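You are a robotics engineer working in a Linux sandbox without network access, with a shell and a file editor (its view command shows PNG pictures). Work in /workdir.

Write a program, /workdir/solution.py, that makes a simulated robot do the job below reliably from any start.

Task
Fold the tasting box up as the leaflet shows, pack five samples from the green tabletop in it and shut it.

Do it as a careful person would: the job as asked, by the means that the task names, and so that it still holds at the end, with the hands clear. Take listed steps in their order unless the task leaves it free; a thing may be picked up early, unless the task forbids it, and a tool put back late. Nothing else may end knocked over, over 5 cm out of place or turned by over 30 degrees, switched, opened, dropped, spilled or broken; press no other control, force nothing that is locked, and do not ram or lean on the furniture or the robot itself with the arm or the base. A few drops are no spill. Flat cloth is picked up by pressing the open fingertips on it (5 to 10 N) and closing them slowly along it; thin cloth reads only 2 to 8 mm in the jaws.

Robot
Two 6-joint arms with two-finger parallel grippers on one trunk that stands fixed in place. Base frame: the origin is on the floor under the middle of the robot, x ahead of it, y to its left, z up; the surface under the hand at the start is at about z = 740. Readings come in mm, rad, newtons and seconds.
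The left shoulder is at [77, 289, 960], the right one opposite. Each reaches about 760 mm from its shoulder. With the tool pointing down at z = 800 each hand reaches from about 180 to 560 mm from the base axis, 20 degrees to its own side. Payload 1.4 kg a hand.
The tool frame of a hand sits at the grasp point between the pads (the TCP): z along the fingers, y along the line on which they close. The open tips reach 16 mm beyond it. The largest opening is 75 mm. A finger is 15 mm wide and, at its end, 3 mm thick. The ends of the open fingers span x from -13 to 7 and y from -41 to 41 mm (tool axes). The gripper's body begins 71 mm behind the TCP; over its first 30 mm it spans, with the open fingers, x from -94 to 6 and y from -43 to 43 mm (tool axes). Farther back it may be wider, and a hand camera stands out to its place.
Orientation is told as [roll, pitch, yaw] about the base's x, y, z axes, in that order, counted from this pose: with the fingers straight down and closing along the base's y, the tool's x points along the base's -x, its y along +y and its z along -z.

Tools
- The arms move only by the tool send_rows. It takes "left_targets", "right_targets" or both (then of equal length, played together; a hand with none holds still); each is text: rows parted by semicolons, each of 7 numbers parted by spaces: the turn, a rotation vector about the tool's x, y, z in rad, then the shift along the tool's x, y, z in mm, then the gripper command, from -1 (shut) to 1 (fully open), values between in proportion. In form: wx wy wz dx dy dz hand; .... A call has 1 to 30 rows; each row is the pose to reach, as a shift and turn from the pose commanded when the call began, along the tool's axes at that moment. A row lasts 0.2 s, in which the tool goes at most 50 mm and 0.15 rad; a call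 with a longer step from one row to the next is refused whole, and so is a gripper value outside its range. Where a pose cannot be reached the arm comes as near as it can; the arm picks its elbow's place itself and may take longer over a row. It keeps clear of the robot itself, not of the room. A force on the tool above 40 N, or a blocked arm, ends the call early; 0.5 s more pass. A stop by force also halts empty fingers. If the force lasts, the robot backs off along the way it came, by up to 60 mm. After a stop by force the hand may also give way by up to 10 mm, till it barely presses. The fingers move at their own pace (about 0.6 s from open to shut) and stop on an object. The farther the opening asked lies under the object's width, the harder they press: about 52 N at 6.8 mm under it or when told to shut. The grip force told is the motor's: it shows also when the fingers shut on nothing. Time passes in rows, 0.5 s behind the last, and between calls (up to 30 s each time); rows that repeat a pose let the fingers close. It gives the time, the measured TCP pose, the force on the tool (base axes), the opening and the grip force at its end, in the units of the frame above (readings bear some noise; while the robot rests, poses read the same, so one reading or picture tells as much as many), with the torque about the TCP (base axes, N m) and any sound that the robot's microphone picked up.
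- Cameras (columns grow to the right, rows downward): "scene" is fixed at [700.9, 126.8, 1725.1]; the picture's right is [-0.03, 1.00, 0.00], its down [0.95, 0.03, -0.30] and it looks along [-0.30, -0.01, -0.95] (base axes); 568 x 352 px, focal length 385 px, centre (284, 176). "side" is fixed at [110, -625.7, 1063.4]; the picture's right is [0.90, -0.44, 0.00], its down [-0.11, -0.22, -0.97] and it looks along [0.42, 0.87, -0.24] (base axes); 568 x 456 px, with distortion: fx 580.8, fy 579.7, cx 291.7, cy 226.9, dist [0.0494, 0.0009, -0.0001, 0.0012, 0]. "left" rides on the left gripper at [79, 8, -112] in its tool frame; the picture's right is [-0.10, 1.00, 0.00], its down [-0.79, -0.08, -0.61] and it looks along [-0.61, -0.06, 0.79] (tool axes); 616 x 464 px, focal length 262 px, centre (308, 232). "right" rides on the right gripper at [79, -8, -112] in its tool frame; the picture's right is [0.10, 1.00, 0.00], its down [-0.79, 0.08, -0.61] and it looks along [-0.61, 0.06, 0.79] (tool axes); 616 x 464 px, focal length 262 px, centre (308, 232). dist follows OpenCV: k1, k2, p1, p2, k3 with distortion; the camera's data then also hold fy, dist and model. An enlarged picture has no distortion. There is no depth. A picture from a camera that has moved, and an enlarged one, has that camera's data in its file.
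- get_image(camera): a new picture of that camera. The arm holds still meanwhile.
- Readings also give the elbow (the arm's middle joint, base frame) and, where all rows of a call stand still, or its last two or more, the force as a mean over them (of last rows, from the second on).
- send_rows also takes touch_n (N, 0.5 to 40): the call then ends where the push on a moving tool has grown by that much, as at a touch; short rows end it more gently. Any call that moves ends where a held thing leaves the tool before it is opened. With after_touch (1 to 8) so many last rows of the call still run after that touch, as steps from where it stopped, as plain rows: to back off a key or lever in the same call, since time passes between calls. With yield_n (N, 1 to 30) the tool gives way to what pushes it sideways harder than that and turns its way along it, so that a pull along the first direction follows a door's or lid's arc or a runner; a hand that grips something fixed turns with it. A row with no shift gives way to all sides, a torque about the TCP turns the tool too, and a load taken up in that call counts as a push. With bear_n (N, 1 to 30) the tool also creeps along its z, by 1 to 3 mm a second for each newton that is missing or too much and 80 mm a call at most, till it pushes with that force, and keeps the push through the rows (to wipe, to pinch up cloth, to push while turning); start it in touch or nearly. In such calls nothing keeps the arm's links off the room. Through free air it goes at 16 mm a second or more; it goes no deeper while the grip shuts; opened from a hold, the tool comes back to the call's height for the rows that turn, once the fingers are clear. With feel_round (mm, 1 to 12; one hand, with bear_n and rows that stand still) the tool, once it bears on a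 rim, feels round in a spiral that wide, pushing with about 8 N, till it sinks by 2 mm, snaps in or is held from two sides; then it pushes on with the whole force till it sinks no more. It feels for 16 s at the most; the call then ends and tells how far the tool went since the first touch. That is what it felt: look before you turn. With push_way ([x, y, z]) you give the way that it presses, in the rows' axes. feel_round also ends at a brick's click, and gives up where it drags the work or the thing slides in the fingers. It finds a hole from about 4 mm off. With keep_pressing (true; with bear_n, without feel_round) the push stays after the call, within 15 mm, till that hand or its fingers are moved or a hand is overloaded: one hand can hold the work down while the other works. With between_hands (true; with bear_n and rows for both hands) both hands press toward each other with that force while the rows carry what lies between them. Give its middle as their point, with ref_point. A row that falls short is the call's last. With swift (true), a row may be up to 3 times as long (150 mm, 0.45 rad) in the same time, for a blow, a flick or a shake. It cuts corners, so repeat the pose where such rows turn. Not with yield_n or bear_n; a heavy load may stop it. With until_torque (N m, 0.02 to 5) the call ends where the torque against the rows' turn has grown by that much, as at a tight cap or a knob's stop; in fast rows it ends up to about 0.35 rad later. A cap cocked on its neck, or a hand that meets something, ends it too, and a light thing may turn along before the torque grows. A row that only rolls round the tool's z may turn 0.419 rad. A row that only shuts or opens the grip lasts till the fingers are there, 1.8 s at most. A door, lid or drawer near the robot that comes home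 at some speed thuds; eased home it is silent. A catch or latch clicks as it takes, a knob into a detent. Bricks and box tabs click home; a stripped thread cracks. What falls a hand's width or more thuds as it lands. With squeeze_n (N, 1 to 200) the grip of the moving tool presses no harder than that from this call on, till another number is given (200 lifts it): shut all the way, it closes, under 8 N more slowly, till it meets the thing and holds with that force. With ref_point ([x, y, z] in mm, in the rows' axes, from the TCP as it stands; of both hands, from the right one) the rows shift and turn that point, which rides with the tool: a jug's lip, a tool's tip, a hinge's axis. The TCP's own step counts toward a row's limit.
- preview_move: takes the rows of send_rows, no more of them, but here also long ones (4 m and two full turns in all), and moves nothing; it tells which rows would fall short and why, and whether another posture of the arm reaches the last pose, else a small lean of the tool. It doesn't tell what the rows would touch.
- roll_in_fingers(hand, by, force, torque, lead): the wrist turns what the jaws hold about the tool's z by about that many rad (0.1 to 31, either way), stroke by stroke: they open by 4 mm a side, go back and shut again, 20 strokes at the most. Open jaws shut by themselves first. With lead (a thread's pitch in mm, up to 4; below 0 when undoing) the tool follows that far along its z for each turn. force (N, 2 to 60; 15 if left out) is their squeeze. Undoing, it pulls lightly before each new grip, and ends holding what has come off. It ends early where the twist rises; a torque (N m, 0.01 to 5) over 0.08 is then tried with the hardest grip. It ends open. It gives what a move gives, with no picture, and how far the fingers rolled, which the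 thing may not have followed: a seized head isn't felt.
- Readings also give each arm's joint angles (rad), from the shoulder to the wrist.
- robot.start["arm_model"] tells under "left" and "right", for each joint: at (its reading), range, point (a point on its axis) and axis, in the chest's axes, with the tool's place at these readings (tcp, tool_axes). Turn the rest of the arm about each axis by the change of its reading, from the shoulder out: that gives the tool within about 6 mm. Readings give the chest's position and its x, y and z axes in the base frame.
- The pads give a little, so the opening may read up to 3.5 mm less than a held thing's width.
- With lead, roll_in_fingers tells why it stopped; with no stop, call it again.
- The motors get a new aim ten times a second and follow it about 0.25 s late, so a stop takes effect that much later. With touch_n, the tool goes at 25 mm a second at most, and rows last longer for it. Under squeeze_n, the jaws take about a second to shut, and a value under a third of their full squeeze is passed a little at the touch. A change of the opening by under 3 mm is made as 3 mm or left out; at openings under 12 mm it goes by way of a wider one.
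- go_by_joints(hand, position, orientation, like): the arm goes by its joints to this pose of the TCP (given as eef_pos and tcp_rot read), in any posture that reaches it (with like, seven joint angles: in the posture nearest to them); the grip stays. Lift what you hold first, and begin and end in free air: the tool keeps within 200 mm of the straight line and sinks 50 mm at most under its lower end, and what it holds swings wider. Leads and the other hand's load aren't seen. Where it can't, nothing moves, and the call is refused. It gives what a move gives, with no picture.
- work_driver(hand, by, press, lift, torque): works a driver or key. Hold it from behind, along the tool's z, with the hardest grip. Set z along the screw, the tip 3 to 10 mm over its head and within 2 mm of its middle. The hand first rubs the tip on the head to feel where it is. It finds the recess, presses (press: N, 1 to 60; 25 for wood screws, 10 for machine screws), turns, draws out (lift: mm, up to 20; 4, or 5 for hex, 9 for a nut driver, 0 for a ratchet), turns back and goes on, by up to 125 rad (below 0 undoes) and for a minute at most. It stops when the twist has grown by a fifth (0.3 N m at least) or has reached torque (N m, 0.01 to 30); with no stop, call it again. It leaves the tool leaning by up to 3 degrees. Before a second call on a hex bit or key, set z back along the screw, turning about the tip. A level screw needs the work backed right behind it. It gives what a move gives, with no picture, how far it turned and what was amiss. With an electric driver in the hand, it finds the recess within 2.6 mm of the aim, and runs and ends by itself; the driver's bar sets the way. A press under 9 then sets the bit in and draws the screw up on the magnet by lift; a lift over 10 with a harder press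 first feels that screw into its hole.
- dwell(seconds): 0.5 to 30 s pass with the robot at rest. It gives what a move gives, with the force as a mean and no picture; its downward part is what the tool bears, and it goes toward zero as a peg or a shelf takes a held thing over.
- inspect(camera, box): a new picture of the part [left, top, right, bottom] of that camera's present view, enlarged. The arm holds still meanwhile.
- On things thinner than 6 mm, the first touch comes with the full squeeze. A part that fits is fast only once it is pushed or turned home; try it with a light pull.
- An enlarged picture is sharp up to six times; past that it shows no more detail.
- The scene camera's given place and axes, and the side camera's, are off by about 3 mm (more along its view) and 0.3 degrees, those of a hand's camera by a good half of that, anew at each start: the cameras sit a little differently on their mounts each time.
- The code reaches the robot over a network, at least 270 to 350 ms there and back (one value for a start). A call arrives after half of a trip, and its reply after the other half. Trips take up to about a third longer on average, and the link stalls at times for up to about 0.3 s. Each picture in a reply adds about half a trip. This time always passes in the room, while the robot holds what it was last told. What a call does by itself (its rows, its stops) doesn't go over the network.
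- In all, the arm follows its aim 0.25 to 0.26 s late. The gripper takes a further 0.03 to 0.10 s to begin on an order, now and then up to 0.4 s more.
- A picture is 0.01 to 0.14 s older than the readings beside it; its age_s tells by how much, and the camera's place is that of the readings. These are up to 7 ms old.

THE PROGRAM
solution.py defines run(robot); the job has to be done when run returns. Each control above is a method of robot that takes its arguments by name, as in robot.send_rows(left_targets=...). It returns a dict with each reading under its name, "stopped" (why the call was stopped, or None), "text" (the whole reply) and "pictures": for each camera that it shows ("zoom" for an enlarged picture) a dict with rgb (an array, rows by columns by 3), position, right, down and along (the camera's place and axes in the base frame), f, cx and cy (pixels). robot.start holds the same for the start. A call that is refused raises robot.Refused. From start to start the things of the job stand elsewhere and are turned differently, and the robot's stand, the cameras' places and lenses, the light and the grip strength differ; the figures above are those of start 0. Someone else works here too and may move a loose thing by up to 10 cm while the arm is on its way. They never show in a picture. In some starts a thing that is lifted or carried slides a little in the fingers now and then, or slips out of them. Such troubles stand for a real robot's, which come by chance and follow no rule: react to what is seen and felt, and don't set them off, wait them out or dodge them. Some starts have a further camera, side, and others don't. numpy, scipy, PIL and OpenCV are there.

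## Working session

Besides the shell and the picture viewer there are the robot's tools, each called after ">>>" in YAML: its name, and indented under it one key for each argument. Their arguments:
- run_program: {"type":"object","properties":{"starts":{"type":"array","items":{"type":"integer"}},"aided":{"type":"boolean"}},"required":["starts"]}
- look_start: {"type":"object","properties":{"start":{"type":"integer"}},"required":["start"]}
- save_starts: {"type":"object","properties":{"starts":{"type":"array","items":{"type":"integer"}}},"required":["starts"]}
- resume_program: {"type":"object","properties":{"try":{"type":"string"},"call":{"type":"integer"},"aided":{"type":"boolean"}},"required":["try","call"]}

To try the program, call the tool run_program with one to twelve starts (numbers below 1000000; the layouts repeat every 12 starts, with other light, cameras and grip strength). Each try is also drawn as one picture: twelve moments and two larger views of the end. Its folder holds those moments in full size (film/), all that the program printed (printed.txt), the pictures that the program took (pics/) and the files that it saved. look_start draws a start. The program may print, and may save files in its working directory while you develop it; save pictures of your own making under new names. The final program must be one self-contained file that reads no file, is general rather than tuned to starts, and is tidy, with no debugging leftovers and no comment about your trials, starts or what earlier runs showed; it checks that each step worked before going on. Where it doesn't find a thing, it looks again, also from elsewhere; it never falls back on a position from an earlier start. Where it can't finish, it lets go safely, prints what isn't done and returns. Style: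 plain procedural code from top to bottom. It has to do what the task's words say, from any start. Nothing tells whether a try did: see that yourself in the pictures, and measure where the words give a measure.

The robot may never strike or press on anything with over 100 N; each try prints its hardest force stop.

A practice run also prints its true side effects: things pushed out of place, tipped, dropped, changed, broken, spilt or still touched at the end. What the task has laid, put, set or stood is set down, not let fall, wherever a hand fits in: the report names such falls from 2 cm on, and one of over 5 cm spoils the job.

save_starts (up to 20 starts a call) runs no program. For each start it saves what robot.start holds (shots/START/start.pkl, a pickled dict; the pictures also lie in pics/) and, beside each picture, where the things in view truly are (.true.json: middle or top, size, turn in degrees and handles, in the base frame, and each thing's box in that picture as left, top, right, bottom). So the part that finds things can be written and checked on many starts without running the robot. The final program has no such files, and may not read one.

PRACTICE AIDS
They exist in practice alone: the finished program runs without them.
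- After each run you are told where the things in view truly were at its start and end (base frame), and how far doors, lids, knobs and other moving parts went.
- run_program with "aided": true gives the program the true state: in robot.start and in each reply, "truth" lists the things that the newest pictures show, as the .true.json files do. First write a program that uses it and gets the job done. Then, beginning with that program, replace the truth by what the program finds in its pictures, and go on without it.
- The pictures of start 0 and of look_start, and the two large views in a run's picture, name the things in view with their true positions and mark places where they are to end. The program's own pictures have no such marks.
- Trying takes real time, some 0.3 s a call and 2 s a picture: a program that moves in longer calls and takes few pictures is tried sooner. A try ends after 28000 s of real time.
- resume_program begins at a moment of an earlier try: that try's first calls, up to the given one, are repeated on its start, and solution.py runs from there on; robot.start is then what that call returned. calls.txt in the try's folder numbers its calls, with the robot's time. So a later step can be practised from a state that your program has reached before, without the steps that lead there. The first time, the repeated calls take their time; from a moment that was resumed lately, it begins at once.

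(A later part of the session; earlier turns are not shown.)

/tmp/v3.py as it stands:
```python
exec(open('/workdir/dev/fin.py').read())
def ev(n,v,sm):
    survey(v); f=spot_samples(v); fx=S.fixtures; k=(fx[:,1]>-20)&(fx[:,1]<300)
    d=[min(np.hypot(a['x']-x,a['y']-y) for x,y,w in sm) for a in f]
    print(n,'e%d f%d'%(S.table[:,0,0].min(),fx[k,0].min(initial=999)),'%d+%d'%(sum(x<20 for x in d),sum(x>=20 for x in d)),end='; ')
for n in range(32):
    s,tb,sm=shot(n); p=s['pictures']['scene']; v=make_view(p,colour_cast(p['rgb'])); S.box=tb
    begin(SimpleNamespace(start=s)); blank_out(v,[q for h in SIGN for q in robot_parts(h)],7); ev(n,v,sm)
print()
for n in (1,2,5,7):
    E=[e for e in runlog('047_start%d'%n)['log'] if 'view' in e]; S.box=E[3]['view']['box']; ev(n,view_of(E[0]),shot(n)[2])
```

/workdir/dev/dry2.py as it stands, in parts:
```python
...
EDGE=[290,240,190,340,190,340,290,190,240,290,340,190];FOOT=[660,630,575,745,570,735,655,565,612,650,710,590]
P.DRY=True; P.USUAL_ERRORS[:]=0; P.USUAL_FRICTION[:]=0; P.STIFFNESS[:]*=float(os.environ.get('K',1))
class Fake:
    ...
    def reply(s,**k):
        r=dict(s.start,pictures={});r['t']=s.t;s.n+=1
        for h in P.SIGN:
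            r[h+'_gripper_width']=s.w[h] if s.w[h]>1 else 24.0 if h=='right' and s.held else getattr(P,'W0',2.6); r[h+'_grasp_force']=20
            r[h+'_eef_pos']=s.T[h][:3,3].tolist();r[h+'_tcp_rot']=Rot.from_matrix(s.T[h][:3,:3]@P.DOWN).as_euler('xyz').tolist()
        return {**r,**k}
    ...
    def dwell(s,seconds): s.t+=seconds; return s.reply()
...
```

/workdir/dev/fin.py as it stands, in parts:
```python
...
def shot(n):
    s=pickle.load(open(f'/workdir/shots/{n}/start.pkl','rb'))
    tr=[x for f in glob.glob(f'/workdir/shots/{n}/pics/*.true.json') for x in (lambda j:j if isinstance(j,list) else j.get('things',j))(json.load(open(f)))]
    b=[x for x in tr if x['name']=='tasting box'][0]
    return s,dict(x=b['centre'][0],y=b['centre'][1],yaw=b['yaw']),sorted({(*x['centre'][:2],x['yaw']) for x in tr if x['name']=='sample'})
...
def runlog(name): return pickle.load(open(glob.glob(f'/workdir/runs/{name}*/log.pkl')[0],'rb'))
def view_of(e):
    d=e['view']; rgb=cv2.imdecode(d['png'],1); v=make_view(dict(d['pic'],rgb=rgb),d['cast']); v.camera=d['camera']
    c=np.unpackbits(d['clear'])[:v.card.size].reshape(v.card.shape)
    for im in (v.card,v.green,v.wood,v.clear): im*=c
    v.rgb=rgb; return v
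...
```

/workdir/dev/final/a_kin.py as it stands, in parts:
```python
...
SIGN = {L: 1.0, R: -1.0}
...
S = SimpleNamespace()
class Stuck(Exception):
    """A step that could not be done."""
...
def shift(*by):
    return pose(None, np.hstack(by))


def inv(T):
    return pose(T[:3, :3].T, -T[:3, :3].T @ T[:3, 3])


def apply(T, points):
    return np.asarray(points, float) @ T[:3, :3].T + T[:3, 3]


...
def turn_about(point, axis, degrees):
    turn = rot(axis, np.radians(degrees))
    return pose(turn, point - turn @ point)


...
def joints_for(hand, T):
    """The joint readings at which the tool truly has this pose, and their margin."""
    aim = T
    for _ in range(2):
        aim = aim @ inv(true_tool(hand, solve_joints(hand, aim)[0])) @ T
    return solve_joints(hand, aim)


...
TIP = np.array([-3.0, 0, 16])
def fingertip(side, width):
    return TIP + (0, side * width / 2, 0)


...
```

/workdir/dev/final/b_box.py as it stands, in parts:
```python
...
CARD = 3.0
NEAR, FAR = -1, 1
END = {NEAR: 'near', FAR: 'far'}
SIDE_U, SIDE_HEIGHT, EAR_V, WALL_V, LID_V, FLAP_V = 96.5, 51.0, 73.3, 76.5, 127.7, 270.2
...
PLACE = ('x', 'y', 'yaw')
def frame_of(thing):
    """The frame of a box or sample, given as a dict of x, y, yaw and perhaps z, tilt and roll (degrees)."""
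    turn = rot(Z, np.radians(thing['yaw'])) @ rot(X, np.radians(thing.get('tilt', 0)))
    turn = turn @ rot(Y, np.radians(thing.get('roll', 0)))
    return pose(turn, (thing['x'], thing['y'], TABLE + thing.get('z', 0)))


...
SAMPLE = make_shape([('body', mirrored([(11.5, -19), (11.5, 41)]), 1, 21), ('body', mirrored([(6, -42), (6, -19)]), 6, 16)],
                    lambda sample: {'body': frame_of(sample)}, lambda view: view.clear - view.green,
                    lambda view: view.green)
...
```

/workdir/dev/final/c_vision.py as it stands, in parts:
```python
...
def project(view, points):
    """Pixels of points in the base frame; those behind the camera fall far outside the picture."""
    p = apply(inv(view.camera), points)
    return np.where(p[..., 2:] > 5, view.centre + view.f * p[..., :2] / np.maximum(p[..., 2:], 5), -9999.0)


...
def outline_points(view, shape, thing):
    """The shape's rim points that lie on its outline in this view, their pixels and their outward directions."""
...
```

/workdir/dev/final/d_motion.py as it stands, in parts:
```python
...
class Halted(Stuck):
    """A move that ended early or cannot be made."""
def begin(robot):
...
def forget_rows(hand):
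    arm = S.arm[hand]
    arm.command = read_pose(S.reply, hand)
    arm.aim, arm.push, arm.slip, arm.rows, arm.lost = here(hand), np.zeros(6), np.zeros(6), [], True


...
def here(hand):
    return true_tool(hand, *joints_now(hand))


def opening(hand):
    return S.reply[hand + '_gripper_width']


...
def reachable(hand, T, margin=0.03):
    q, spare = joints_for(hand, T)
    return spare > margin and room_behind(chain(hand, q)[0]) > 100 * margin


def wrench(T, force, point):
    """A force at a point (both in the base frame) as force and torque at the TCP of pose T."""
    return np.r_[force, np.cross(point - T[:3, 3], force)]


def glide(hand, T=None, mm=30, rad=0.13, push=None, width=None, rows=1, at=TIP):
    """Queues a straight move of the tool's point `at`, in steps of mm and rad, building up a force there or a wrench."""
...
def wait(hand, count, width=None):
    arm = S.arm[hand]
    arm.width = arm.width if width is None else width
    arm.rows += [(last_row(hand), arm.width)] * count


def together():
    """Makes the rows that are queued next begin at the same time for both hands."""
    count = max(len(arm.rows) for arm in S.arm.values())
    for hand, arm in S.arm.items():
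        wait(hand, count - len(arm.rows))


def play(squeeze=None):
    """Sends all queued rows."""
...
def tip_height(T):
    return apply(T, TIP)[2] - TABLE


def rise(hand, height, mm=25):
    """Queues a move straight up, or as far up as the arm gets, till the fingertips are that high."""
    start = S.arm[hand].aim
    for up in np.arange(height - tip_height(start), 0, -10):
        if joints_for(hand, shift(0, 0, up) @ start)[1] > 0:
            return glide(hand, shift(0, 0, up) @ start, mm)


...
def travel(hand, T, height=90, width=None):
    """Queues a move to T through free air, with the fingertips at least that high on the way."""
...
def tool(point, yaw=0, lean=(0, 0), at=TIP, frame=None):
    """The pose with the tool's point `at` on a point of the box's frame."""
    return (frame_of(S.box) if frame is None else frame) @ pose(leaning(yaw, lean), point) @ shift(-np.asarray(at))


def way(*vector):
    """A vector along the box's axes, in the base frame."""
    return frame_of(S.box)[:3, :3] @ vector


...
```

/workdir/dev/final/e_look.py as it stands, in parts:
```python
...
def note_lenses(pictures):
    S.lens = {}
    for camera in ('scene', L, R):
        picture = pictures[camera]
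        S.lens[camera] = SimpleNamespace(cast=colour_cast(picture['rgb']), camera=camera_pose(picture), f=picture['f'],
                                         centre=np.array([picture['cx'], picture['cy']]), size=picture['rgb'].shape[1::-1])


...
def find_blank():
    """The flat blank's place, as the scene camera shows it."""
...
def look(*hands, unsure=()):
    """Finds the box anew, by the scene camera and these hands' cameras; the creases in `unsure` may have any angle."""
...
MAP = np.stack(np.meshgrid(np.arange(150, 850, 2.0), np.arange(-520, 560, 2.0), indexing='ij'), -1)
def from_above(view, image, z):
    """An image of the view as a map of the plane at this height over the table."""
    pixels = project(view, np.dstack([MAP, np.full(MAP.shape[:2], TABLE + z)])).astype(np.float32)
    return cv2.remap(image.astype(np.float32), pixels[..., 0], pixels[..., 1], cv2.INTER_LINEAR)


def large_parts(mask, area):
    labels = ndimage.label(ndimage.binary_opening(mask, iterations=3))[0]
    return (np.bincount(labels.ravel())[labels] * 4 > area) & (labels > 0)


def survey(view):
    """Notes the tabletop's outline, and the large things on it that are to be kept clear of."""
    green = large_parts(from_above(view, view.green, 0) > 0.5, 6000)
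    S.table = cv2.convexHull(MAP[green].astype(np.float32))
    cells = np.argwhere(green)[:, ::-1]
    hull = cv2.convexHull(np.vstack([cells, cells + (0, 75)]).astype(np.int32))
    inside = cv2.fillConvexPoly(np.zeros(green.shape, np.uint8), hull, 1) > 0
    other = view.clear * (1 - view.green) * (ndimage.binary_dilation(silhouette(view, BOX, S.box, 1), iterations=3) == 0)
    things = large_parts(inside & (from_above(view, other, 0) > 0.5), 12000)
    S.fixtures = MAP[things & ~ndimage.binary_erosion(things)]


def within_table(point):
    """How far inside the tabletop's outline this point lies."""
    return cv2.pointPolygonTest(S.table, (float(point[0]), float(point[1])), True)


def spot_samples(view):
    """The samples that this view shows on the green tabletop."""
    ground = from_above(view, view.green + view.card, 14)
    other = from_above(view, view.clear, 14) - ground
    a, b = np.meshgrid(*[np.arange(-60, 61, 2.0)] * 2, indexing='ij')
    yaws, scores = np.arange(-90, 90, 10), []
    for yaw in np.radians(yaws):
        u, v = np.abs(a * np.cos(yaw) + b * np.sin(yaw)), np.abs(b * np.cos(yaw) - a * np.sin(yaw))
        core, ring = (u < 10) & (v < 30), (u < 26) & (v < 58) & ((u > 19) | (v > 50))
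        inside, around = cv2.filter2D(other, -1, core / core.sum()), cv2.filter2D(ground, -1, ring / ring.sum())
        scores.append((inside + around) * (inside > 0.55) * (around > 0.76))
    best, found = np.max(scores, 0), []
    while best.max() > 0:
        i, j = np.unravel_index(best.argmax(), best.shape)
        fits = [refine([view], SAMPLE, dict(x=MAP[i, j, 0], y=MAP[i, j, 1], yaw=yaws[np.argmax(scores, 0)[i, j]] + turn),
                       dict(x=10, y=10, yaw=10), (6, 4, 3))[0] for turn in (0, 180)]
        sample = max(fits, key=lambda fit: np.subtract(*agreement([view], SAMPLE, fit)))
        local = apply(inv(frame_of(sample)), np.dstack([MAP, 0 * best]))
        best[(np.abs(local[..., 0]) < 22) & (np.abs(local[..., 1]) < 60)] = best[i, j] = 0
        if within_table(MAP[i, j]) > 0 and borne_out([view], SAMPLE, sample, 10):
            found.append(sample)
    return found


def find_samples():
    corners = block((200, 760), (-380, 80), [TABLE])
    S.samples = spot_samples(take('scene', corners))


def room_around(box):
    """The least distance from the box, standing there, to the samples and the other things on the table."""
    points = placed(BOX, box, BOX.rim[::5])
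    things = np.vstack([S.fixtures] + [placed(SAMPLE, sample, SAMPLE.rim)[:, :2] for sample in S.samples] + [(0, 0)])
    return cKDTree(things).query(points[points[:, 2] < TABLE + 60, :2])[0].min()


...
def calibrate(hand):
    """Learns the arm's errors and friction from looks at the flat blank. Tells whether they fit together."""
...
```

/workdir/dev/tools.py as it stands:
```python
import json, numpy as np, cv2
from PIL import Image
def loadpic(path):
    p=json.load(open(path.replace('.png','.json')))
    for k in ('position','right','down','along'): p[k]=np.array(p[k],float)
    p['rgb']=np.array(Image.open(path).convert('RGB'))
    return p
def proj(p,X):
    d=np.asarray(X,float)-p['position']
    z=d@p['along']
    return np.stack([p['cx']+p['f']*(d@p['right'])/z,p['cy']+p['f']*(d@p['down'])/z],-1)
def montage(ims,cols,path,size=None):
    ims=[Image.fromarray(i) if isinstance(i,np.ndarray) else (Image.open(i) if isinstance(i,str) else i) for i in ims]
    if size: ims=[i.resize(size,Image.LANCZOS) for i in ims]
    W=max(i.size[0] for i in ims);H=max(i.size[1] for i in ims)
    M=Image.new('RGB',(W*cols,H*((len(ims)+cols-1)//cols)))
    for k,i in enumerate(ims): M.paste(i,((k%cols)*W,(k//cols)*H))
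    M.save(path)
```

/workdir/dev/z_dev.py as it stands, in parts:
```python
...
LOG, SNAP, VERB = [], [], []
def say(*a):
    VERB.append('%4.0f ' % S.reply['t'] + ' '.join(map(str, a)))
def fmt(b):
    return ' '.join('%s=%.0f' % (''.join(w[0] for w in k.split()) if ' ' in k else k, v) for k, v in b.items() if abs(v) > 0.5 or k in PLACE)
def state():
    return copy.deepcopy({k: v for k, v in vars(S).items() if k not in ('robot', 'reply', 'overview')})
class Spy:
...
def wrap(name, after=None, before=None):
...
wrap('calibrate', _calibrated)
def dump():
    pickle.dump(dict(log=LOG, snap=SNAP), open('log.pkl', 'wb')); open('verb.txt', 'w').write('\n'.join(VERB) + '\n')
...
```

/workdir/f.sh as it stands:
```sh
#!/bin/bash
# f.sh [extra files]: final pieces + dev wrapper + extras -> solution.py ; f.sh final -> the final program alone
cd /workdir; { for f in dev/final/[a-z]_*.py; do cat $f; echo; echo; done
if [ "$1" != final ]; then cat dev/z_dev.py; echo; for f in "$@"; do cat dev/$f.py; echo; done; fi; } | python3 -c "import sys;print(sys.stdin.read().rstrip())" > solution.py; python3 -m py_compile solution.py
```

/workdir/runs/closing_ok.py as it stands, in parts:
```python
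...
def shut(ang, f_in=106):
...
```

```bash
cd /workdir; cat > /tmp/v4.py <<'E'
exec(open('/workdir/dev/fin.py').read())
ims=[]
for n in (1,7):
    E=[e for e in runlog('047_start%d'%n)['log'] if 'view' in e]; S.box=E[3]['view']['box']; v=view_of(E[0]); survey(v)
    I=cv2.resize(v.rgb,None,fx=2,fy=2,interpolation=cv2.INTER_CUBIC)
    for a in spot_samples(v):
        for p in outline_points(v,SAMPLE,a)[1]: cv2.circle(I,tuple(int(2*c+.5) for c in p),1,(0,0,255),-1)
    for p in project(v,np.c_[S.fixtures,0*S.fixtures[:,0]+740]): cv2.circle(I,tuple(int(2*c+.5) for c in p),0,(255,0,0),-1)
    cv2.polylines(I,[(2*project(v,np.c_[S.table[:,0],0*S.table[:,0,0]+740])).astype(np.int32)],True,(255,255,0))
    ims.append(I)
montage(ims,2,'/tmp/m.png',(760,470))
E
python3 /tmp/v4.py
```

```text
(no output)
```

View /tmp/m.png

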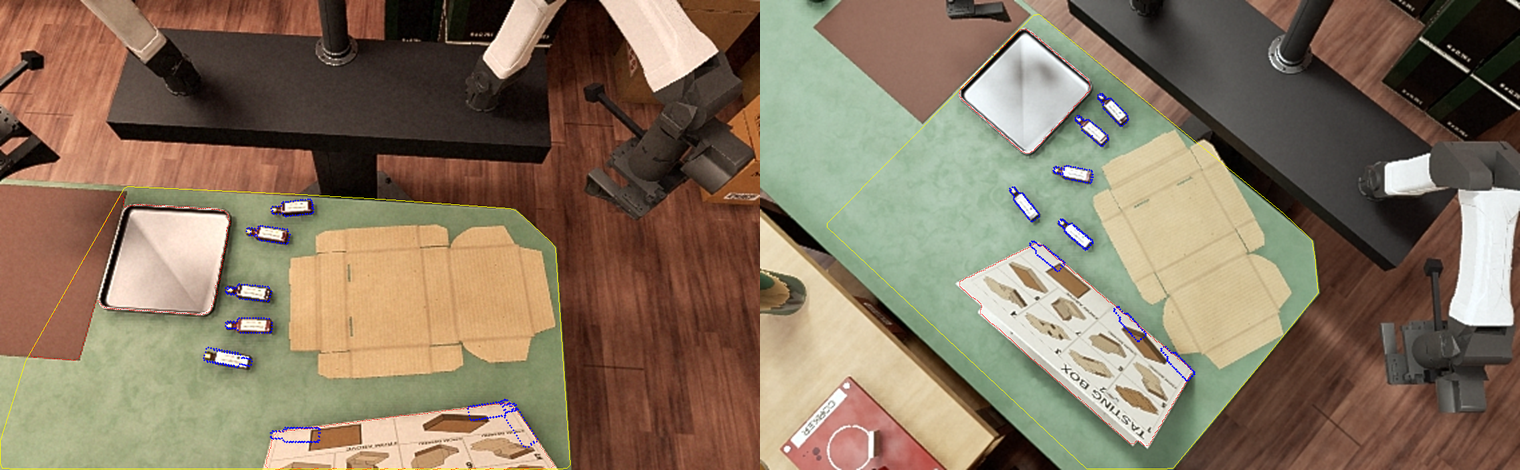

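```bash
cd /workdir; python3 - <<'P'
p='/workdir/dev/final/e_look.py'; s=open(p).read()
s=s.replace("""def large_parts(mask, area):
    labels = ndimage.label(ndimage.binary_opening(mask, iterations=3))[0]
""","""def large_parts(mask, width, area):
    labels = ndimage.label(ndimage.binary_opening(mask, np.ones((3, 3)), width // 4))[0]
""")
s=s.replace("> 0.5, 6000)","> 0.5, 8, 6000)")
s=s.replace("""    things = large_parts(inside & (from_above(view, other, 0) > 0.5), 12000)
    S.fixtures = MAP[things & ~ndimage.binary_erosion(things)]
""","""    S.covered = large_parts(inside & (from_above(view, other, 0) > 0.5), 44, 9000)
    S.fixtures = MAP[S.covered & ~ndimage.binary_erosion(S.covered)]
""")
s=s.replace("best, found = np.max(scores, 0), []","best, found = np.max(scores, 0) * ~ndimage.binary_dilation(S.covered, iterations=5), []")
open(p,'w').write(s)
P
python3 /tmp/v3.py
cat > dev/final/f_fold.py <<'E'
# ---------------------------------------------------------------- steps 2 to 5: sides, ears, front wall

def let_go():
    """Drops what is queued, stops pushing, opens the jaws and draws the hands up, clear of the work."""
    for hand, arm in S.arm.items():
        if arm.rows:
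            forget_rows(hand)
    for hand, arm in S.arm.items():
        for _ in range(3):
            try:
                if tip_height(here(hand)) < 170 or arm.width < 10:
                    glide(hand, rows=2)
                    wait(hand, 3, min(75, opening(hand) + 22))
                    if reachable(hand, arm.aim @ shift(0, 0, -45), 0):
                        glide(hand, arm.aim @ shift(0, 0, -45), 15)
                    rise(hand, 110)
                    play(200)
                break
            except Halted:
                forget_rows(hand)


def persist(what, is_done, action, tries=4):
    """Repeats an action till it has worked."""
    for _ in range(tries):
        if is_done():
            return
        try:
            action()
        except Halted as why:
            print(f'{what}: {why}; looking again')
            let_go()
            look(unsure=S.doubt)
    if not is_done():
        raise Stuck(what)


def holds_card(hand):
    return 0.8 < opening(hand) < 12


def pinch(hand):
    wait(hand, 4, 0)
    play(200)
    if not holds_card(hand):
        raise Halted('the card was missed')


def side(s):
    return END[s] + ' side'


def astride(s, x, z, lean=0, width=75, box=None):
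    """The left hand's jaws across side s: the inner fingertip x outside the crease, the tool leaning inward."""
    return tool((s * (SIDE_U + x), 10, z), -90, (-s * lean, 0), fingertip(-s, width), frame_of(box or S.box))


def side_spread(s):
    """How far out from its crease the side's edge stands."""
    angle = np.radians(S.box.get(side(s), 0))
    return SIDE_HEIGHT * np.cos(angle) + CARD / 2 * np.sin(angle)


def can_raise(s, box):
    tips = apply(frame_of(box), [(s * (SIDE_U - 30), 10, 0), (s * (SIDE_U + SIDE_HEIGHT + 11), 10, 0)])
    return (min(map(within_table, tips)) > 2
            and all(reachable(L, astride(s, -17, z, lean, box=box), 0.02) for z, lean in ((0, -2), (66, 0), (0, 38))))


def rock_side(s):
    """Catches the side's edge on one pad while the other fingertip presses the floor, and rocks the hand inward."""
    depth = min(30, 68 - side_spread(s))
    width = depth + side_spread(s) + 7

    def pressing(T, inner, outer):
        return sum(wrench(T, -force * Z, apply(T, fingertip(k, width))) for k, force in ((-s, inner), (s, outer)))

    glide(L, astride(s, -depth, 40, -2, width), 20, width=width)
    glide(L, astride(s, -depth, 12, -2, width), 10)
    wait(L, 2)
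    glide(L, astride(s, -depth, 3, -2, width), 3)
    glide(L, push=pressing(S.arm[L].aim, 4, 3))
    wait(L, 1)
    play()
    width -= 7
    T = astride(s, -depth, 0, -2, width)
    glide(L, T, 3, push=pressing(T, 18, 5), width=0)
    wait(L, 6)
    play(14)
    x = s * apply(inv(frame_of(S.box)) @ here(L), fingertip(-s, opening(L)))[0] - SIDE_U
    lean = -2
    for lean in (14, 27, 38):
        width, slant, force = opening(L) - 2, np.radians(max(0, lean - 20) * 0.7), np.interp(lean, (20, 50), (22, 12))
        glide(L, astride(s, x, 0, lean, width), 10, 0.05, force * way(s * np.sin(slant), 0, -np.cos(slant)),
              at=fingertip(-s, width))
        play()
        if S.reply['left_grasp_force'] < 2 or opening(L) < 30:
            break
    width = min(75, opening(L) + 14)
    wait(L, 2, width)
    glide(L, astride(s, x, 3, lean, width), rows=2, at=fingertip(-s, width))
    glide(L, astride(s, x, 8), 8, width=75)


def crease_side(s):
    """Pulls the half-raised side over toward the fingertip that presses the floor, and holds it there to set."""
    depth, inner = min(SIDE_HEIGHT + 4, 75 - side_spread(s)), fingertip(-s, 75)
    glide(L, astride(s, 9 - depth, 65), 20, width=75)
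    wait(L, 1)
    glide(L, astride(s, 9 - depth, 14), 10)
    glide(L, astride(s, -2 - depth, 11), 4)
    wait(L, 1)
    glide(L, astride(s, -2 - depth, 3), 3)
    glide(L, push=-20 * Z, at=inner, rows=2)
    wait(L, 1)
    play()
    x = s * apply(inv(frame_of(S.box)) @ here(L), inner)[0] - SIDE_U
    for lean, width in zip((2, 4, 7, 11, 15, 19, 22, 25, 25, 25, 25), np.linspace(70, 24, 11)):
        glide(L, astride(s, x, 1, lean, width), 10, 0.1, -20 * Z, width, at=fingertip(-s, width))
    wait(L, 4)
    play(200)
    dwell(10 if depth > 46 else 3)
    for lean, width in zip(np.linspace(20, 0, 5), np.linspace(34, 75, 5)):
        glide(L, astride(s, x, 1, lean, width), 15, push=-7 * Z, width=width, at=fingertip(-s, width))
    glide(L, astride(s, x, 8), rows=2)
    glide(L, astride(s, x + 6, 66), 20)
    return depth > 46


def raise_side(s):
    """Works on a side, with a look before each stroke, till it stands up by itself."""
    S.doubt = (side(s),)
    for _ in range(12):
        travel(L, astride(s, -20, 66), 66, 75)
        wait(L, 2)
        if look(L, unsure=S.doubt) > 25:
            return
        angle = S.box[side(s)]
        if angle > 76 and S.set.get(side(s)):
            return
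        if angle < 36:
            rock_side(s)
            S.box[side(s)] += 12
        else:
            S.set[side(s)] = crease_side(s)
            S.box[side(s)] = min(81, angle + 18)


def is_up(s):
    return S.box.get(side(s), 0) > 72 and S.set.get(side(s), False)


def best_place(is_fit):
    """The place nearest to the handiest one at which the box fits on the table and meets this condition."""
    places = [{**S.box, 'x': x, 'y': y, 'yaw': 0} for x in range(340, 530, 8) for y in range(70, 260, 10)]
    places.sort(key=lambda box: np.hypot(box['x'] - 396, box['y'] - 120))
    for room in (26, 14, 5):
        for box in places:
            corners = apply(frame_of(box), [(-SIDE_U, -40, 0), (-SIDE_U, 40, 0), (0, 110, 0)])
            if min(map(within_table, corners)) > 8 and is_fit(box) and room_around(box) > room:
                return box
    raise Stuck('no room for the box on the table')


def side_grip(s, v=0, lean=0):
    return tool((s * SIDE_U, v, 15), -90, (0, lean))


def take_side(s, v=0, lean=0):
    """The left hand pinches a raised side from above."""
    travel(L, shift(way(s * 6, 0, 55)) @ side_grip(s, v, lean), 70, 50)
    wait(L, 2)
    if look(L) > 15:
        raise Halted('the box has moved')
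    glide(L, shift(way(s * 6, 0, 55)) @ side_grip(s, v, lean))
    glide(L, shift(way(s * 6, 0, 0)) @ side_grip(s, v, lean), 15)
    glide(L, side_grip(s, v, lean), rows=3, width=0)
    pinch(L)


def carry(s, goal):
    """Slides the box to a goal by a raised side, by the way that keeps farthest from other things."""
    def between(a, b, part):
        return {**a, **{key: a[key] + (b[key] - a[key]) * part for key in PLACE}}

    def room(via):
        return min(room_around(between(a, b, part)) for a, b in ((S.box, via), (via, goal)) for part in (0.2, 0.4, 0.6, 0.8))

    S.doubt = ()
    take_side(s)
    via = max([between(S.box, goal, 0.5), {**S.box, 'y': goal['y']}, {**goal, 'y': S.box['y']},
               {**S.box, 'y': goal['y'], 'yaw': goal['yaw']}], key=lambda via: min(room(via), 20))
    grip = inv(frame_of(S.box)) @ S.arm[L].aim
    for box in (S.box, via, goal):
        glide(L, shift(0, 0, 4) @ frame_of(box) @ grip, 15, 0.06)
    glide(L, frame_of(goal) @ grip, 4)
    wait(L, 2)
    wait(L, 3, 40)
    rise(L, 75)
    S.box.update({key: goal[key] for key in PLACE})
    look(L)


def is_near(goal, mm, degrees):
    return np.hypot(S.box['x'] - goal['x'], S.box['y'] - goal['y']) < mm and abs(S.box['yaw'] - goal['yaw']) < degrees


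def work_on_sides():
    down = [s for s in (NEAR, FAR) if not is_up(s)]
    ready = [s for s in down if can_raise(s, S.box)]
    if ready:
        raise_side(ready[0])
    elif len(down) == 1:
        carry(-down[0], best_place(lambda box: all(can_raise(down[0], {**box, 'x': box['x'] + d}) for d in (-8, 8))))
    else:
        raise Stuck('neither side is in reach')


def raise_sides():
    persist('raising the sides', lambda: is_up(NEAR) and is_up(FAR), work_on_sides, 8)


def bring_to_work_place():
    goal = best_place(lambda box: True)
    persist('moving the box', lambda: is_near(goal, 14, 6), lambda: carry(NEAR, goal))


def ear(s, e):
    return f"{END[s]} {'front' if e < 0 else 'back'} ear"


def press_strip(s):
    """The right hand presses the inner wall's strip, at this end, to the table."""
    point, yaw, lean = ((78, -168), 20, (3, -32)) if s == FAR else ((-75, -168), 135, (-15, -25))
    lean = next(((lean[0] - more, lean[1]) for more in range(0, 40, 3)
                 if reachable(R, tool((*point, 40), yaw, (lean[0] - more, lean[1])))), lean)
    travel(R, tool((*point, 40), yaw, lean), 70, 0)
    glide(R, tool((*point, 12), yaw, lean), 15)
    glide(R, tool((*point, 3), yaw, lean), 5)
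    glide(R, push=-12 * Z, rows=3)


def turn_ear(s, e):
    """The left hand pinches an ear from above and turns it in about its upright crease, far enough for it to stay."""
    name, S.doubt = ear(s, e), (ear(s, e),)
    reach, z, yaw, top = (30, 22, 90 * e, 148) if s == NEAR else (44, 27, -90 * e, 141)

    def turned(angle):
        crease = apply(frame_of(S.box), (s * SIDE_U, e * EAR_V, 0))
        return turn_about(crease, Z, s * e * angle) @ tool((s * SIDE_U, e * (EAR_V + reach), z), yaw, at=(0, 0, 16))

    first = next(a for a in range(int(min(S.box.get(name, 0), 60)), 90, 3) if reachable(L, turned(a), 0.02))
    out = way(s * (7 + 0.4 * max(0, first - S.box.get(name, 0))), 0, 0)
    travel(L, shift(out + 55 * Z) @ turned(first), 75, 56)
    wait(L, 2)
    if look(L) > 15:
        raise Halted('the box has moved')
    glide(L, shift(out + 55 * Z) @ turned(first))
    glide(L, shift(out) @ turned(first), 15)
    glide(L, turned(first), rows=3, width=0)
    pinch(L)
    for angle in np.linspace(first, top, 11)[1:]:
        glide(L, turned(angle))
    wait(L, 3)
    dwell(8 if e > 0 else 1)
    held = holds_card(L)
    for angle in np.linspace(top, 85, 5)[1:]:
        glide(L, turned(angle))
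    wait(L, 1)
    wait(L, 3, 30)
    rise(L, 78)
    S.box[name] = 80 if held else 35


def work_on_ears():
    holder = None
    for s, e in ((NEAR, -1), (NEAR, 1), (FAR, 1), (FAR, -1)):
        if S.box.get(ear(s, e), 0) < 60:
            if holder != (NEAR if (s, e) == (FAR, -1) else FAR):
                holder = NEAR if (s, e) == (FAR, -1) else FAR
                glide(R, rows=2)
                play()
                press_strip(holder)
                play()
            turn_ear(s, e)
    glide(R, rows=2)
    play()
    travel(R, tool((0, -230, 110), 0, (-15, -25)), 70, 75)
    look(L, unsure=EARS)


EARS = [ear(s, e) for s in END for e in (-1, 1)]


def turn_ears_in():
    persist('turning the ears in', lambda: min(S.box.get(name, 0) for name in EARS) > 60, work_on_ears)


def lean_to_reach(hand, pose_for, least=0):
    """The least lean toward the robot, in degrees, at which the hand reaches pose_for(lean) with some to spare."""
    return next((lean for lean in range(least, 46, 2) if reachable(hand, pose_for(lean), 0.06)), least)


def raise_front():
    """The left hand tips the blank up so that a right finger gets under the front strip, which it then swings up."""
    def under(v, z, u=35):
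        return tool((u, v, z), 0, (0, -45), fingertip(-1, 75))

    S.doubt = ('front',)
    take_side(NEAR, 42, 18)
    grip = S.arm[L].aim
    glide(L, shift(way(24, 0, 100)) @ grip, 15)
    travel(R, under(-255, 60, 5), 70, 75)
    together()
    glide(R, under(-215, 40, 5), 20)
    glide(R, under(-195, 32, 5), 12)
    glide(R, under(-165, 32, 5), 12)
    wait(R, 1)
    together()
    glide(L, grip, rows=12)
    glide(R, under(-150, 32), rows=12)
    glide(L, push=-15 * Z, rows=2)
    together()
    for angle in np.radians((45, 60, 75, 90)):
        normal = np.array([0, np.sin(angle), np.cos(angle)])
        _, v, z = (0, -WALL_V, 1.5) + 72 * np.array([0, -np.cos(angle), np.sin(angle)]) - 1.5 * normal
        glide(R, under(v, z), 8, push=way(*3 * normal), at=fingertip(-1, 75))
    wait(R, 2)
    for v, z in ((-120, 62), (-185, 55), (-225, 75)):
        glide(R, under(v, z), 14)
    wait(R, 2)
    S.box['front'] = 40
    look(R, unsure=S.doubt)


def roll_front():
    """A right finger rolls the strip over the ears and down inside, while the left hand holds the near side upright."""
    def leading(v, z, lean, width):
        return tool((35, v, z), 0, (-back, lean), fingertip(1, width))

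    S.doubt = ()
    if not (S.arm[L].width == 0 and holds_card(L)):
        take_side(NEAR, 42, 18)
        glide(L, push=-15 * Z, rows=2)
    back = lean_to_reach(R, lambda lean: tool((35, -42, 60), 0, (-lean, -5), fingertip(1, 56)), 13)
    together()
    glide(R, leading(-185, 62, -32, 56), 20, width=56)
    for v, z, lean, width, force in ((-158, 56, -32, 56, (0, 0)), (-135, 68, -30, 56, (1, 1)), (-108, 80, -28, 56, (1.5, 0.5)),
                                     (-82, 86, -25, 56, (3, 0)), (-62, 84, -22, 56, (3, -2)), (-47, 74, -16, 56, (2, -5)),
                                     (-42, 60, -8, 56, (0, -7)), (-42, 52, -5, 50, (-1, -9)), (-42, 45, -2, 44, (-1, -9)),
                                     (-45, 30, 0, 35, (0, -9)), (-51, 20, 0, 28, (0, -7)), (-56, 14, 0, 24, (0, -5))):
        glide(R, leading(v, z, lean, width), 7, push=way(0, *force), width=width, at=fingertip(1, width))
        wait(R, int(v > -100))
    glide(R, tool((35, -73, 13), 0, (-back, 0)), 3, width=0)
    wait(R, 4)
    play(200)
    S.box.update(front=90, top=85, inner=95)


def lock_front(u):
    """The right hand slides down the doubled wall with a light pinch till the tabs click into their slots."""
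    back = lean_to_reach(R, lambda lean: tool((u, -73, 60), 0, (-lean, 0)), 13)

    def at(z):
        return tool((u, -73, z), 0, (-back, 0))

    wait(R, 3, 28)
    glide(R, at(25), 8)
    wait(R, 2)
    play(200)
    wait(R, 7, 0)
    play(15)
    for z, force in ((20, 8), (16, 16), (12, 22), (8, 26)):
        glide(R, at(z), 2, push=-force * Z)
        wait(R, 2)
        play()
        if S.heard.count('click') >= 2:
            break
    glide(R, at(12), rows=2)


def work_on_front():
    if S.box.get('front', 0) < 22:
        return raise_front()
    S.heard = ''
    if S.box['front'] < 75:
        roll_front()
    for u in (10, 45, -25):
        if S.heard.count('click') < 2:
            lock_front(u)
    S.set['front'] = 'click' in S.heard
    wait(R, 3, 30)
    rise(R, 80, 15)
    glide(L, rows=2)
    wait(L, 3, 30)
    rise(L, 80)
    look(L, R)


def fold_front():
    persist('folding the front wall', lambda: S.set.get('front'), work_on_front, 5)
E
cat > dev/final/h_run.py <<'E'
# ---------------------------------------------------------------- the job

def get_ready():
    """Finds the blank, the table and the samples, and learns how each arm's readings are off."""
    S.box, S.set, S.doubt = find_blank(), {}, ()
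    survey(S.overview)
    find_samples()
    for hand in SIGN:
        for _ in range(3):
            fits, before = calibrate(hand), S.box
            S.box = find_blank()
            if fits and is_near(before, 3, 1):
                break
        else:
            raise Stuck(f'the {hand} arm could not be calibrated')
    find_samples()


STEPS = [('finding the things', get_ready), ('raising the sides', raise_sides), ('placing the blank', bring_to_work_place),
         ('turning the ears in', turn_ears_in), ('folding the front wall', fold_front)]


def run(robot):
    begin(robot)
    note_lenses(robot.start['pictures'])
    for done, (_, step) in enumerate(STEPS):
        try:
            step()
        except (Stuck, robot.Refused) as why:
            let_go()
            print(f'Stopped ({why}). Not done: ' + ', '.join(name for name, _ in STEPS[done:]))
            return
    print('The box is folded, packed and shut.')
E
python3 - <<'P'
p='/workdir/dev/z_dev.py'; s=open(p).read()
s=s[:s.index("def dump")]+'''def _looked(r, *hands, **k):
    LOG[-1]['box'] = dict(S.box)
    say('#%d' % S.robot.n, 'look', *[h[0] for h in hands], 'moved %.0f:' % r, fmt(S.box), truth())
wrap('look', _looked)
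def truth():
    t = S.reply.get('truth') or []
    s = ' '.join('%s=%.0f' % (''.join(w[0] for w in x['name'][12:].replace('left', 'near').replace('right', 'far').split()), x['now']) for x in t if abs(x.get('now', 0)) > 1)
    return '| TRUE %s %s' % ([(x['centre'], x['yaw'], x.get('tilt')) for x in t if x['name'] == 'tasting box'], s) if t else ''
def where(h):
    B = frame_of(S.box); a = apply(inv(B) @ here(h), TIP)
    return '%s%s e%s F%s w%.1f N%.0f' % (h[0], a.round().astype(int), (a - apply(inv(B) @ S.arm[h].aim, TIP)).round().astype(int), np.round(S.reply[h + '_wrist_force']).astype(int), opening(h), S.reply[h + '_grasp_force'])
def _play(*a, **k):
    global _hands
    _hands = [h for h in SIGN if S.arm[h].rows]
def _played(r, *a, **k):
    import sys
    f = sys._getframe(2)
    while f.f_code.co_name in ('g', 'dwell', 'take', 'look'): f = f.f_back
    if _hands and hasattr(S, 'set') and f.f_code.co_name not in ('calibrate', 'find_blank'): say('  #%d' % S.robot.n, f.f_code.co_name, *[where(h) for h in _hands], truth())
wrap('play', _played, _play)
wrap('find_samples', lambda r: say('samples', [[round(a[k]) for k in PLACE] for a in S.samples]))
wrap('find_blank', lambda r: say('blank', fmt(r)))
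wrap('best_place', lambda r, f: say('place', fmt(r), 'room %.0f' % room_around(r)))
wrap('survey', lambda r, v: say('table edge', S.table[:, 0, 0].min(), 'left', S.table[:, 0, 1].max()))
def dump():
    pickle.dump(dict(log=LOG, snap=SNAP), open('log.pkl', 'wb')); open('verb.txt', 'w').write('\\n'.join(VERB) + '\\n')
DRY = False
def checkpoint(tag):
    play(); SNAP.append(dict(tag=tag, n=S.robot.n, t=S.reply['t'], state=state())); say('==== #%d' % S.robot.n, tag)
def restore(robot):
    """in a resumed try: the state saved by an earlier try at this very moment"""
    key = (round(robot.start['t'], 1), robot.start['left_eef_pos'], robot.start['right_eef_pos'])
    for f in sorted(glob.glob('/workdir/runs/*/snaps.pkl'), reverse=True):
        for c in pickle.load(open(f, 'rb')):
            if abs(c['t'] - key[0]) < 0.35 and np.abs(np.subtract(c['at'], key[1:])).max() < 0.5:
                vars(S).update(c['state']); S.robot, S.reply = Spy(robot), robot.start; S.robot.n = c['n']
                print('restored', f.split('/')[-2], c['tag']); return c['tag']
    raise Exception('no checkpoint at %s' % (key,))
FIRST, LAST = None, None
def run(robot):
    global STEP
    t0 = time.time(); steps_ = [f.__name__ for _, f in STEPS]; times = []
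    try:
        if robot.start['t'] > 1: k = steps_.index(restore(robot))
        else: begin(Spy(robot)); note_lenses(robot.start['pictures']); k = 0
        for STEP in steps_[k:]:
            if STEP != steps_[0]: checkpoint(STEP); SNAP[-1]['at'] = (S.reply['left_eef_pos'], S.reply['right_eef_pos']); times.append('%s#%d' % (''.join(w[0] for w in STEP.split('_')), S.robot.n))
            if STEP == LAST: break
            (globals().get('dry_' + STEP) if DRY and 'dry_' + STEP in globals() else globals()[STEP])()
        else: STEP = 'END'
        play(); print('reached', STEP, *times, 'wall %.0f' % (time.time() - t0))
    except Stuck as why:
        print('STUCK in', STEP, why, *times); say('STUCK', why); let_go()
    except Exception:
        print('CRASH in', STEP, *times, traceback.format_exc()[-700:])
    finally:
        if not DRY: dump(); pickle.dump([c for c in SNAP if 'at' in c], open('snaps.pkl', 'wb'))
def dry_get_ready():
    S.box, S.set, S.doubt = find_blank(), {}, (); survey(S.overview); find_samples()
'''
open(p,'w').write(s)
P
./f.sh && V=1 python3 dev/dry2.py 0 | grep -v "^ *[0-9]*   #" | cut -c1-200
```

```text
0 e290 f676 5+0; 1 e242 f640 4+0; 2 e200 f580 1+0; 3 e334 f754 5+0; 4 e194 f502 4+0; 5 e344 f740 5+0; 6 e292 f666 5+0; 7 e184 f566 4+0; 8 e240 f624 5+0; 9 e292 f652 5+0; 10 e340 f722 5+0; 11 e194 f590 5+1; 12 e290 f670 5+0; 13 e240 f664 2+0; 14 e188 f570 0+0; 15 e346 f770 5+0; 16 e190 f582 2+0; 17 e406 f736 4+0; 18 e282 f658 5+0; 19 e186 f568 3+0; 20 e238 f622 5+0; 21 e290 f652 5+1; 22 e332 f714 5+0; 23 e226 f582 4+0; 24 e292 f678 5+1; 25 e244 f648 5+0; 26 e184 f558 4+0; 27 e342 f764 5+1; 28 e194 f546 5+0; 29 e342 f738 5+0; 30 e288 f662 5+0; 31 e186 f568 3+1; 
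1 e238 f640 5+0; 2 e200 f580 5+0; 5 e342 f740 5+0; 7 e182 f564 5+0; STUCK in raise_sides no room for the box on the table rs#4
== start 0 time 106 calls 44 pics 17 cpu 8 {('raise_sides', 'body height'): (-8, 8)}
   4 blank x=419 y=137 yaw=5
   4 table edge 290.0 left 400.0
   4 samples [[547, -97, -3], [502, -109, 3], [447, -107, 4], [621, -152, 15], [363, -113, 6]]
   4 ==== #4 raise_sides
  10 #7 look l moved 0: x=420 y=137 yaw=5 fs=1 
  23 #13 look l moved 0: x=420 y=137 yaw=5 fs=11 
  36 #19 look l moved 0: x=420 y=136 yaw=5 fs=23 
  50 #25 look l moved 0: x=420 y=136 yaw=5 fs=35 
  63 #31 look l moved 0: x=420 y=136 yaw=5 fs=46 
  79 #37 look l moved 0: x=420 y=136 yaw=5 fs=63 
 103 #43 look l moved 0: x=420 y=136 yaw=5 fs=81 
 103 STUCK no room for the box on the table
```

```bash
cd /workdir; sed -i "s/os.environ.get('K',1)/os.environ.get('K',1000)/" dev/dry2.py; cat > /tmp/r1.py <<'E'
exec(open('/workdir/dev/fin.py').read())
begin(SimpleNamespace(start=shot(0)[0]))
for x,y in ((340,120),(380,120),(419,137),(460,120),(460,180),(500,120),(500,190),(530,30)):
    S.box=dict(x=x,y=y,yaw=0)
    print(x,y,*['%d:'%s+' '.join('%.2f'%joints_for(L,astride(s,-17,z,l))[1] for z,l in ((0,-2),(66,0),(0,14),(0,27),(0,38))) for s in (-1,1)],joints_for(L,astride(-1,-17,0,38))[0])
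E
python3 /tmp/r1.py
```

```text
340 120 -1:0.66 0.77 0.88 0.63 0.39 1:0.66 0.52 1.02 1.04 0.87 [ 0.64  0.8   1.77  1.15  1.18 -1.04]
380 120 -1:0.77 0.84 0.81 0.53 0.27 1:0.41 0.39 0.97 0.99 0.98 [ 0.58  0.9   1.56  1.26  1.22 -1.1 ]
419 137 -1:0.85 0.82 0.75 0.44 0.16 1:0.12 0.11 0.78 0.91 0.90 [ 0.49  0.99  1.39  1.38  1.27 -1.18]
460 120 -1:1.03 0.75 0.63 0.29 -0.03 1:-0.95 -0.96 0.34 0.86 0.89 [ 0.48  1.17  1.02  1.57  1.27 -1.18]
460 180 -1:0.89 0.80 0.69 0.35 0.05 1:-0.37 -0.38 0.56 0.79 0.78 [ 0.36  1.08  1.23  1.48  1.35 -1.29]
500 120 -1:0.95 0.69 0.52 0.14 -0.33 1:-2.07 -2.06 -0.07 0.51 0.86 [ 0.45  1.46  0.44  1.87  1.29 -1.22]
500 190 -1:0.91 0.75 0.59 0.23 -0.13 1:-1.45 -1.44 0.21 0.75 0.74 [ 0.31  1.24  0.88  1.66  1.38 -1.33]
530 30 -1:0.72 0.47 0.21 -0.79 -1.96 1:-3.97 -3.96 -2.08 -0.56 0.21 [ 0.57  1.55  0.24  1.94  1.22 -1.11]
```

```bash
cd /workdir; cp dev/final/f_fold.py dev/f_fold_carry.bak; python3 - <<'P'
p='/workdir/dev/final/f_fold.py'; s=open(p).read()
a=s.index("def can_raise"); b=s.index("def rock_side")
s=s[:a]+'''def over_table(u, v, box=None):
    return within_table(apply(frame_of(box or S.box), (u, v, 0)))


def can_raise(s, box, spare=0):
    """Whether the side is in reach, with its edge either well on the table or well beyond it."""
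    return (over_table(s * SIDE_U, 10, box) > spare and not -8 - spare < over_table(s * 147, 10, box) < 14 + spare
            and all(reachable(L, astride(s, -17, z, lean, box=box), 0.01 + spare / 100)
                    for z, lean in ((0, -2), (66, 0), (0, 36))))


'''+s[b:]
s=s.replace("""    width = depth + side_spread(s) + 7

    def pressing(T, inner, outer):
        return sum(wrench(T, -force * Z, apply(T, fingertip(k, width))) for k, force in ((-s, inner), (s, outer)))

    glide(L, astride(s, -depth, 40, -2, width), 20, width=width)
    glide(L, astride(s, -depth, 12, -2, width), 10)
    wait(L, 2)
    glide(L, astride(s, -depth, 3, -2, width), 3)
""","""    width = depth + side_spread(s) + 7
    on_table = over_table(s * (SIDE_U + width - depth), 10) > -5
    lean = -2 if on_table or depth > 20 else -5

    def pressing(T, inner, outer):
        return sum(wrench(T, -force * Z, apply(T, fingertip(k, width))) for k, force in ((-s, inner), (s, outer * on_table)))

    glide(L, astride(s, -depth, 40, lean, width), 20, width=width)
    glide(L, astride(s, -depth, 12, lean, width), 10)
    wait(L, 2)
    glide(L, astride(s, -depth, 3, lean, width), 3)
""")
s=s.replace("T = astride(s, -depth, 0, -2, width)","T = astride(s, -depth, 0, lean, width)").replace("    lean = -2\n    for lean in (14, 27, 38):","    for lean in (14, 27, 36):")
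a=s.index("def best_place"); b=s.index("def side_grip")
s=s[:a]+'''def work_place():
    """The place nearest to the handiest one at which the blank has room and both its sides can be raised."""
    places = [{**S.box, 'x': x, 'y': y, 'yaw': 0} for x in range(340, 500, 6) for y in range(80, 260, 10)]
    places.sort(key=lambda box: np.hypot(box['x'] - 396, box['y'] - 120))
    for room, spare in ((26, 6), (14, 4), (5, 2)):
        for box in places:
            if over_table(0, 110, box) > 0 and room_around(box) > room and all(can_raise(s, box, spare) for s in END):
                return box
    raise Stuck('no room for the blank on the table')


'''+s[b:]
a=s.index("def carry"); b=s.index("def is_near")
s=s[:a]+'''def slide(goal):
    """Presses the box's floor with the open fingertips and slides it, by the way that keeps clearest of other things."""
    def between(a, b, part):
        return {**a, **{key: a[key] + (b[key] - a[key]) * part for key in PLACE}}

    def room(via):
        return min(room_around(between(a, b, part)) for a, b in ((S.box, via), (via, goal)) for part in (0.2, 0.4, 0.6, 0.8))

    def on_floor(box, z=3):
        return tool((u, 35, z), -90, frame=frame_of(box))

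    S.doubt = ()
    for u in (-10, -25, 15, -45, 35):
        if all(over_table(u - 38, 35, box) > 3 and reachable(L, on_floor(box, 70)) for box in (S.box, goal)):
            break
    travel(L, on_floor(S.box, 70), 70, 75)
    wait(L, 2)
    if look(L) > 15:
        return
    via = max([between(S.box, goal, 0.5), {**S.box, 'y': goal['y']}, {**goal, 'y': S.box['y']},
               {**S.box, 'y': goal['y'], 'yaw': goal['yaw']}], key=lambda via: min(room(via), 20))
    glide(L, on_floor(S.box, 14), 15)
    glide(L, on_floor(S.box), 4)
    glide(L, push=-9 * Z, rows=2)
    for box in (via, goal):
        ahead = on_floor(box)[:3, 3] - S.arm[L].aim[:3, 3]
        push = 2.5 * ahead / (np.linalg.norm(ahead) + 5) - 9 * Z
        glide(L, push=push)
        glide(L, on_floor(box), 10, 0.04, push)
    wait(L, 2)
    play()
    glide(L, rows=2)
    rise(L, 70)
    S.box.update({key: goal[key] for key in PLACE})
    look(L)


'''+s[b:]
a=s.index("def work_on_sides"); b=s.index("def ear(")
s=s[:a]+'''def place_blank():
    goal = work_place()
    persist('placing the blank', lambda: is_near(goal, 10, 4) and all(is_up(s) or can_raise(s, S.box) for s in END),
            lambda: slide(goal), 5)


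def work_on_sides():
    place_blank()
    raise_side(NEAR if is_up(FAR) else FAR)


def raise_sides():
    persist('raising the sides', lambda: is_up(NEAR) and is_up(FAR), work_on_sides, 6)


'''+s[b:]
open(p,'w').write(s)
p='/workdir/dev/final/h_run.py'; s=open(p).read()
s=s.replace("('raising the sides', raise_sides), ('placing the blank', bring_to_work_place),","('placing the blank', place_blank), ('raising the sides', raise_sides),")
open(p,'w').write(s)
p='/workdir/dev/z_dev.py'; s=open(p).read()
s=s.replace("wrap('best_place', lambda r, f:","wrap('work_place', lambda r:")
open(p,'w').write(s)
P
./f.sh && (V=1 python3 dev/dry2.py 0 1 2 3 4 5 > /tmp/d1 & V=1 python3 dev/dry2.py 6 7 8 9 10 11 > /tmp/d2; wait; cat /tmp/d1 /tmp/d2 | grep -v "^ *[0-9]* *#\|====\|blank x\|samples \[\|table edge" | uniq -f1 | cut -c1-400)
```

```text
STUCK in place_blank no room for the blank on the table pb#4
== start 0 time 4 calls 4 pics 3 cpu 4 {}
   4 STUCK no room for the blank on the table
folding the front wall: the right hand cannot reach there; looking again
STUCK in fold_front folding the front wall pb#4 rs#11 tei#89 ff#123
== start 1 time 379 calls 157 pics 59 cpu 25 {('turn_ears_in', 'hands'): (17, 120)}
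   4 place x=412 y=150 yaw=0 room 35
 111 place x=412 y=150 yaw=0 fs=81 room 35
 377 STUCK folding the front wall
reached END pb#4 rs#11 tei#89 ff#123 wall 22
== start 2 time 360 calls 140 pics 52 cpu 22 {('raise_sides', 'left leaflet'): (-9, 17), ('turn_ears_in', 'hands'): (16, 120), ('fold_front', 'hands'): (18, 132)}
   5 place x=394 y=130 yaw=0 room 27
 113 place x=394 y=130 yaw=0 fs=78 room 27
STUCK in place_blank no room for the blank on the table pb#4
== start 3 time 4 calls 4 pics 3 cpu 4 {}
   4 STUCK no room for the blank on the table
reached END pb#4 rs#11 tei#95 ff#129 wall 22
== start 4 time 378 calls 146 pics 54 cpu 22 {('raise_sides', 'left leaflet'): (-14, 17), ('turn_ears_in', 'hands'): (16, 126), ('fold_front', 'hands'): (19, 138)}
   6 place x=394 y=120 yaw=0 room 31
 132 place x=394 y=120 yaw=0 fs=80 room 44
raising the sides: the left hand cannot reach there; looking again
STUCK in raise_sides raising the sides pb#4 rs#12
== start 5 time 112 calls 66 pics 25 cpu 17 {}
   5 place x=448 y=220 yaw=0 room 143
  37 place x=448 y=220 yaw=0 fs=4 room 143
  51 place x=448 y=220 yaw=0 fs=5 room 143
  66 place x=448 y=220 yaw=0 fs=7 room 143
  81 place x=448 y=220 yaw=0 fs=6 room 143
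  95 place x=448 y=220 yaw=0 fs=9 room 143
 110 STUCK raising the sides
folding the front wall: the right hand cannot reach there; looking again
STUCK in fold_front folding the front wall pb#4 rs#11 tei#89 ff#123
== start 6 time 382 calls 157 pics 59 cpu 25 {('turn_ears_in', 'hands'): (18, 120)}
   4 place x=400 y=210 yaw=0 room 33
 112 place x=400 y=210 yaw=0 fs=80 room 33
 379 STUCK folding the front wall
reached END pb#4 rs#11 tei#89 ff#123 wall 22
== start 7 time 365 calls 140 pics 52 cpu 22 {('raise_sides', 'left leaflet'): (-14, 17), ('turn_ears_in', 'hands'): (16, 120), ('fold_front', 'hands'): (18, 132)}
   5 place x=388 y=130 yaw=0 room 28
 115 place x=388 y=130 yaw=0 fs=77 room 28
raising the sides: the left hand cannot reach there; looking again
STUCK in raise_sides raising the sides pb#4 rs#11
== start 8 time 110 calls 65 pics 25 cpu 11 {}
   5 place x=412 y=120 yaw=0 room 46
  34 place x=412 y=120 yaw=0 fs=-4 room 46
  49 place x=412 y=120 yaw=0 fs=-5 room 46
  64 place x=412 y=120 yaw=0 fs=-7 room 46
  78 place x=412 y=120 yaw=0 fs=-5 room 46
 107 STUCK raising the sides
raising the sides: the left hand cannot reach there; looking again
STUCK in raise_sides raising the sides pb#4 rs#11
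== start 9 time 108 calls 65 pics 25 cpu 16 {}
   5 place x=412 y=110 yaw=0 room 34
  33 place x=412 y=110 yaw=0 fs=3 room 34
  47 place x=412 y=110 yaw=0 room 34
  62 place x=412 y=110 yaw=0 fs=7 room 34
  77 place x=412 y=110 yaw=0 fs=3 room 34
 106 STUCK raising the sides
STUCK in place_blank no room for the blank on the table pb#4
== start 10 time 4 calls 4 pics 3 cpu 4 {}
   4 STUCK no room for the blank on the table
folding the front wall: the right hand cannot reach there; looking again
STUCK in fold_front folding the front wall pb#4 rs#11 tei#89 ff#123
== start 11 time 384 calls 157 pics 59 cpu 22 {('raise_sides', 'left leaflet'): (6, 17), ('turn_ears_in', 'hands'): (17, 120)}
   4 place x=394 y=170 yaw=0 room 32
 115 place x=394 y=170 yaw=0 fs=80 room 32
 381 STUCK folding the front wall
```

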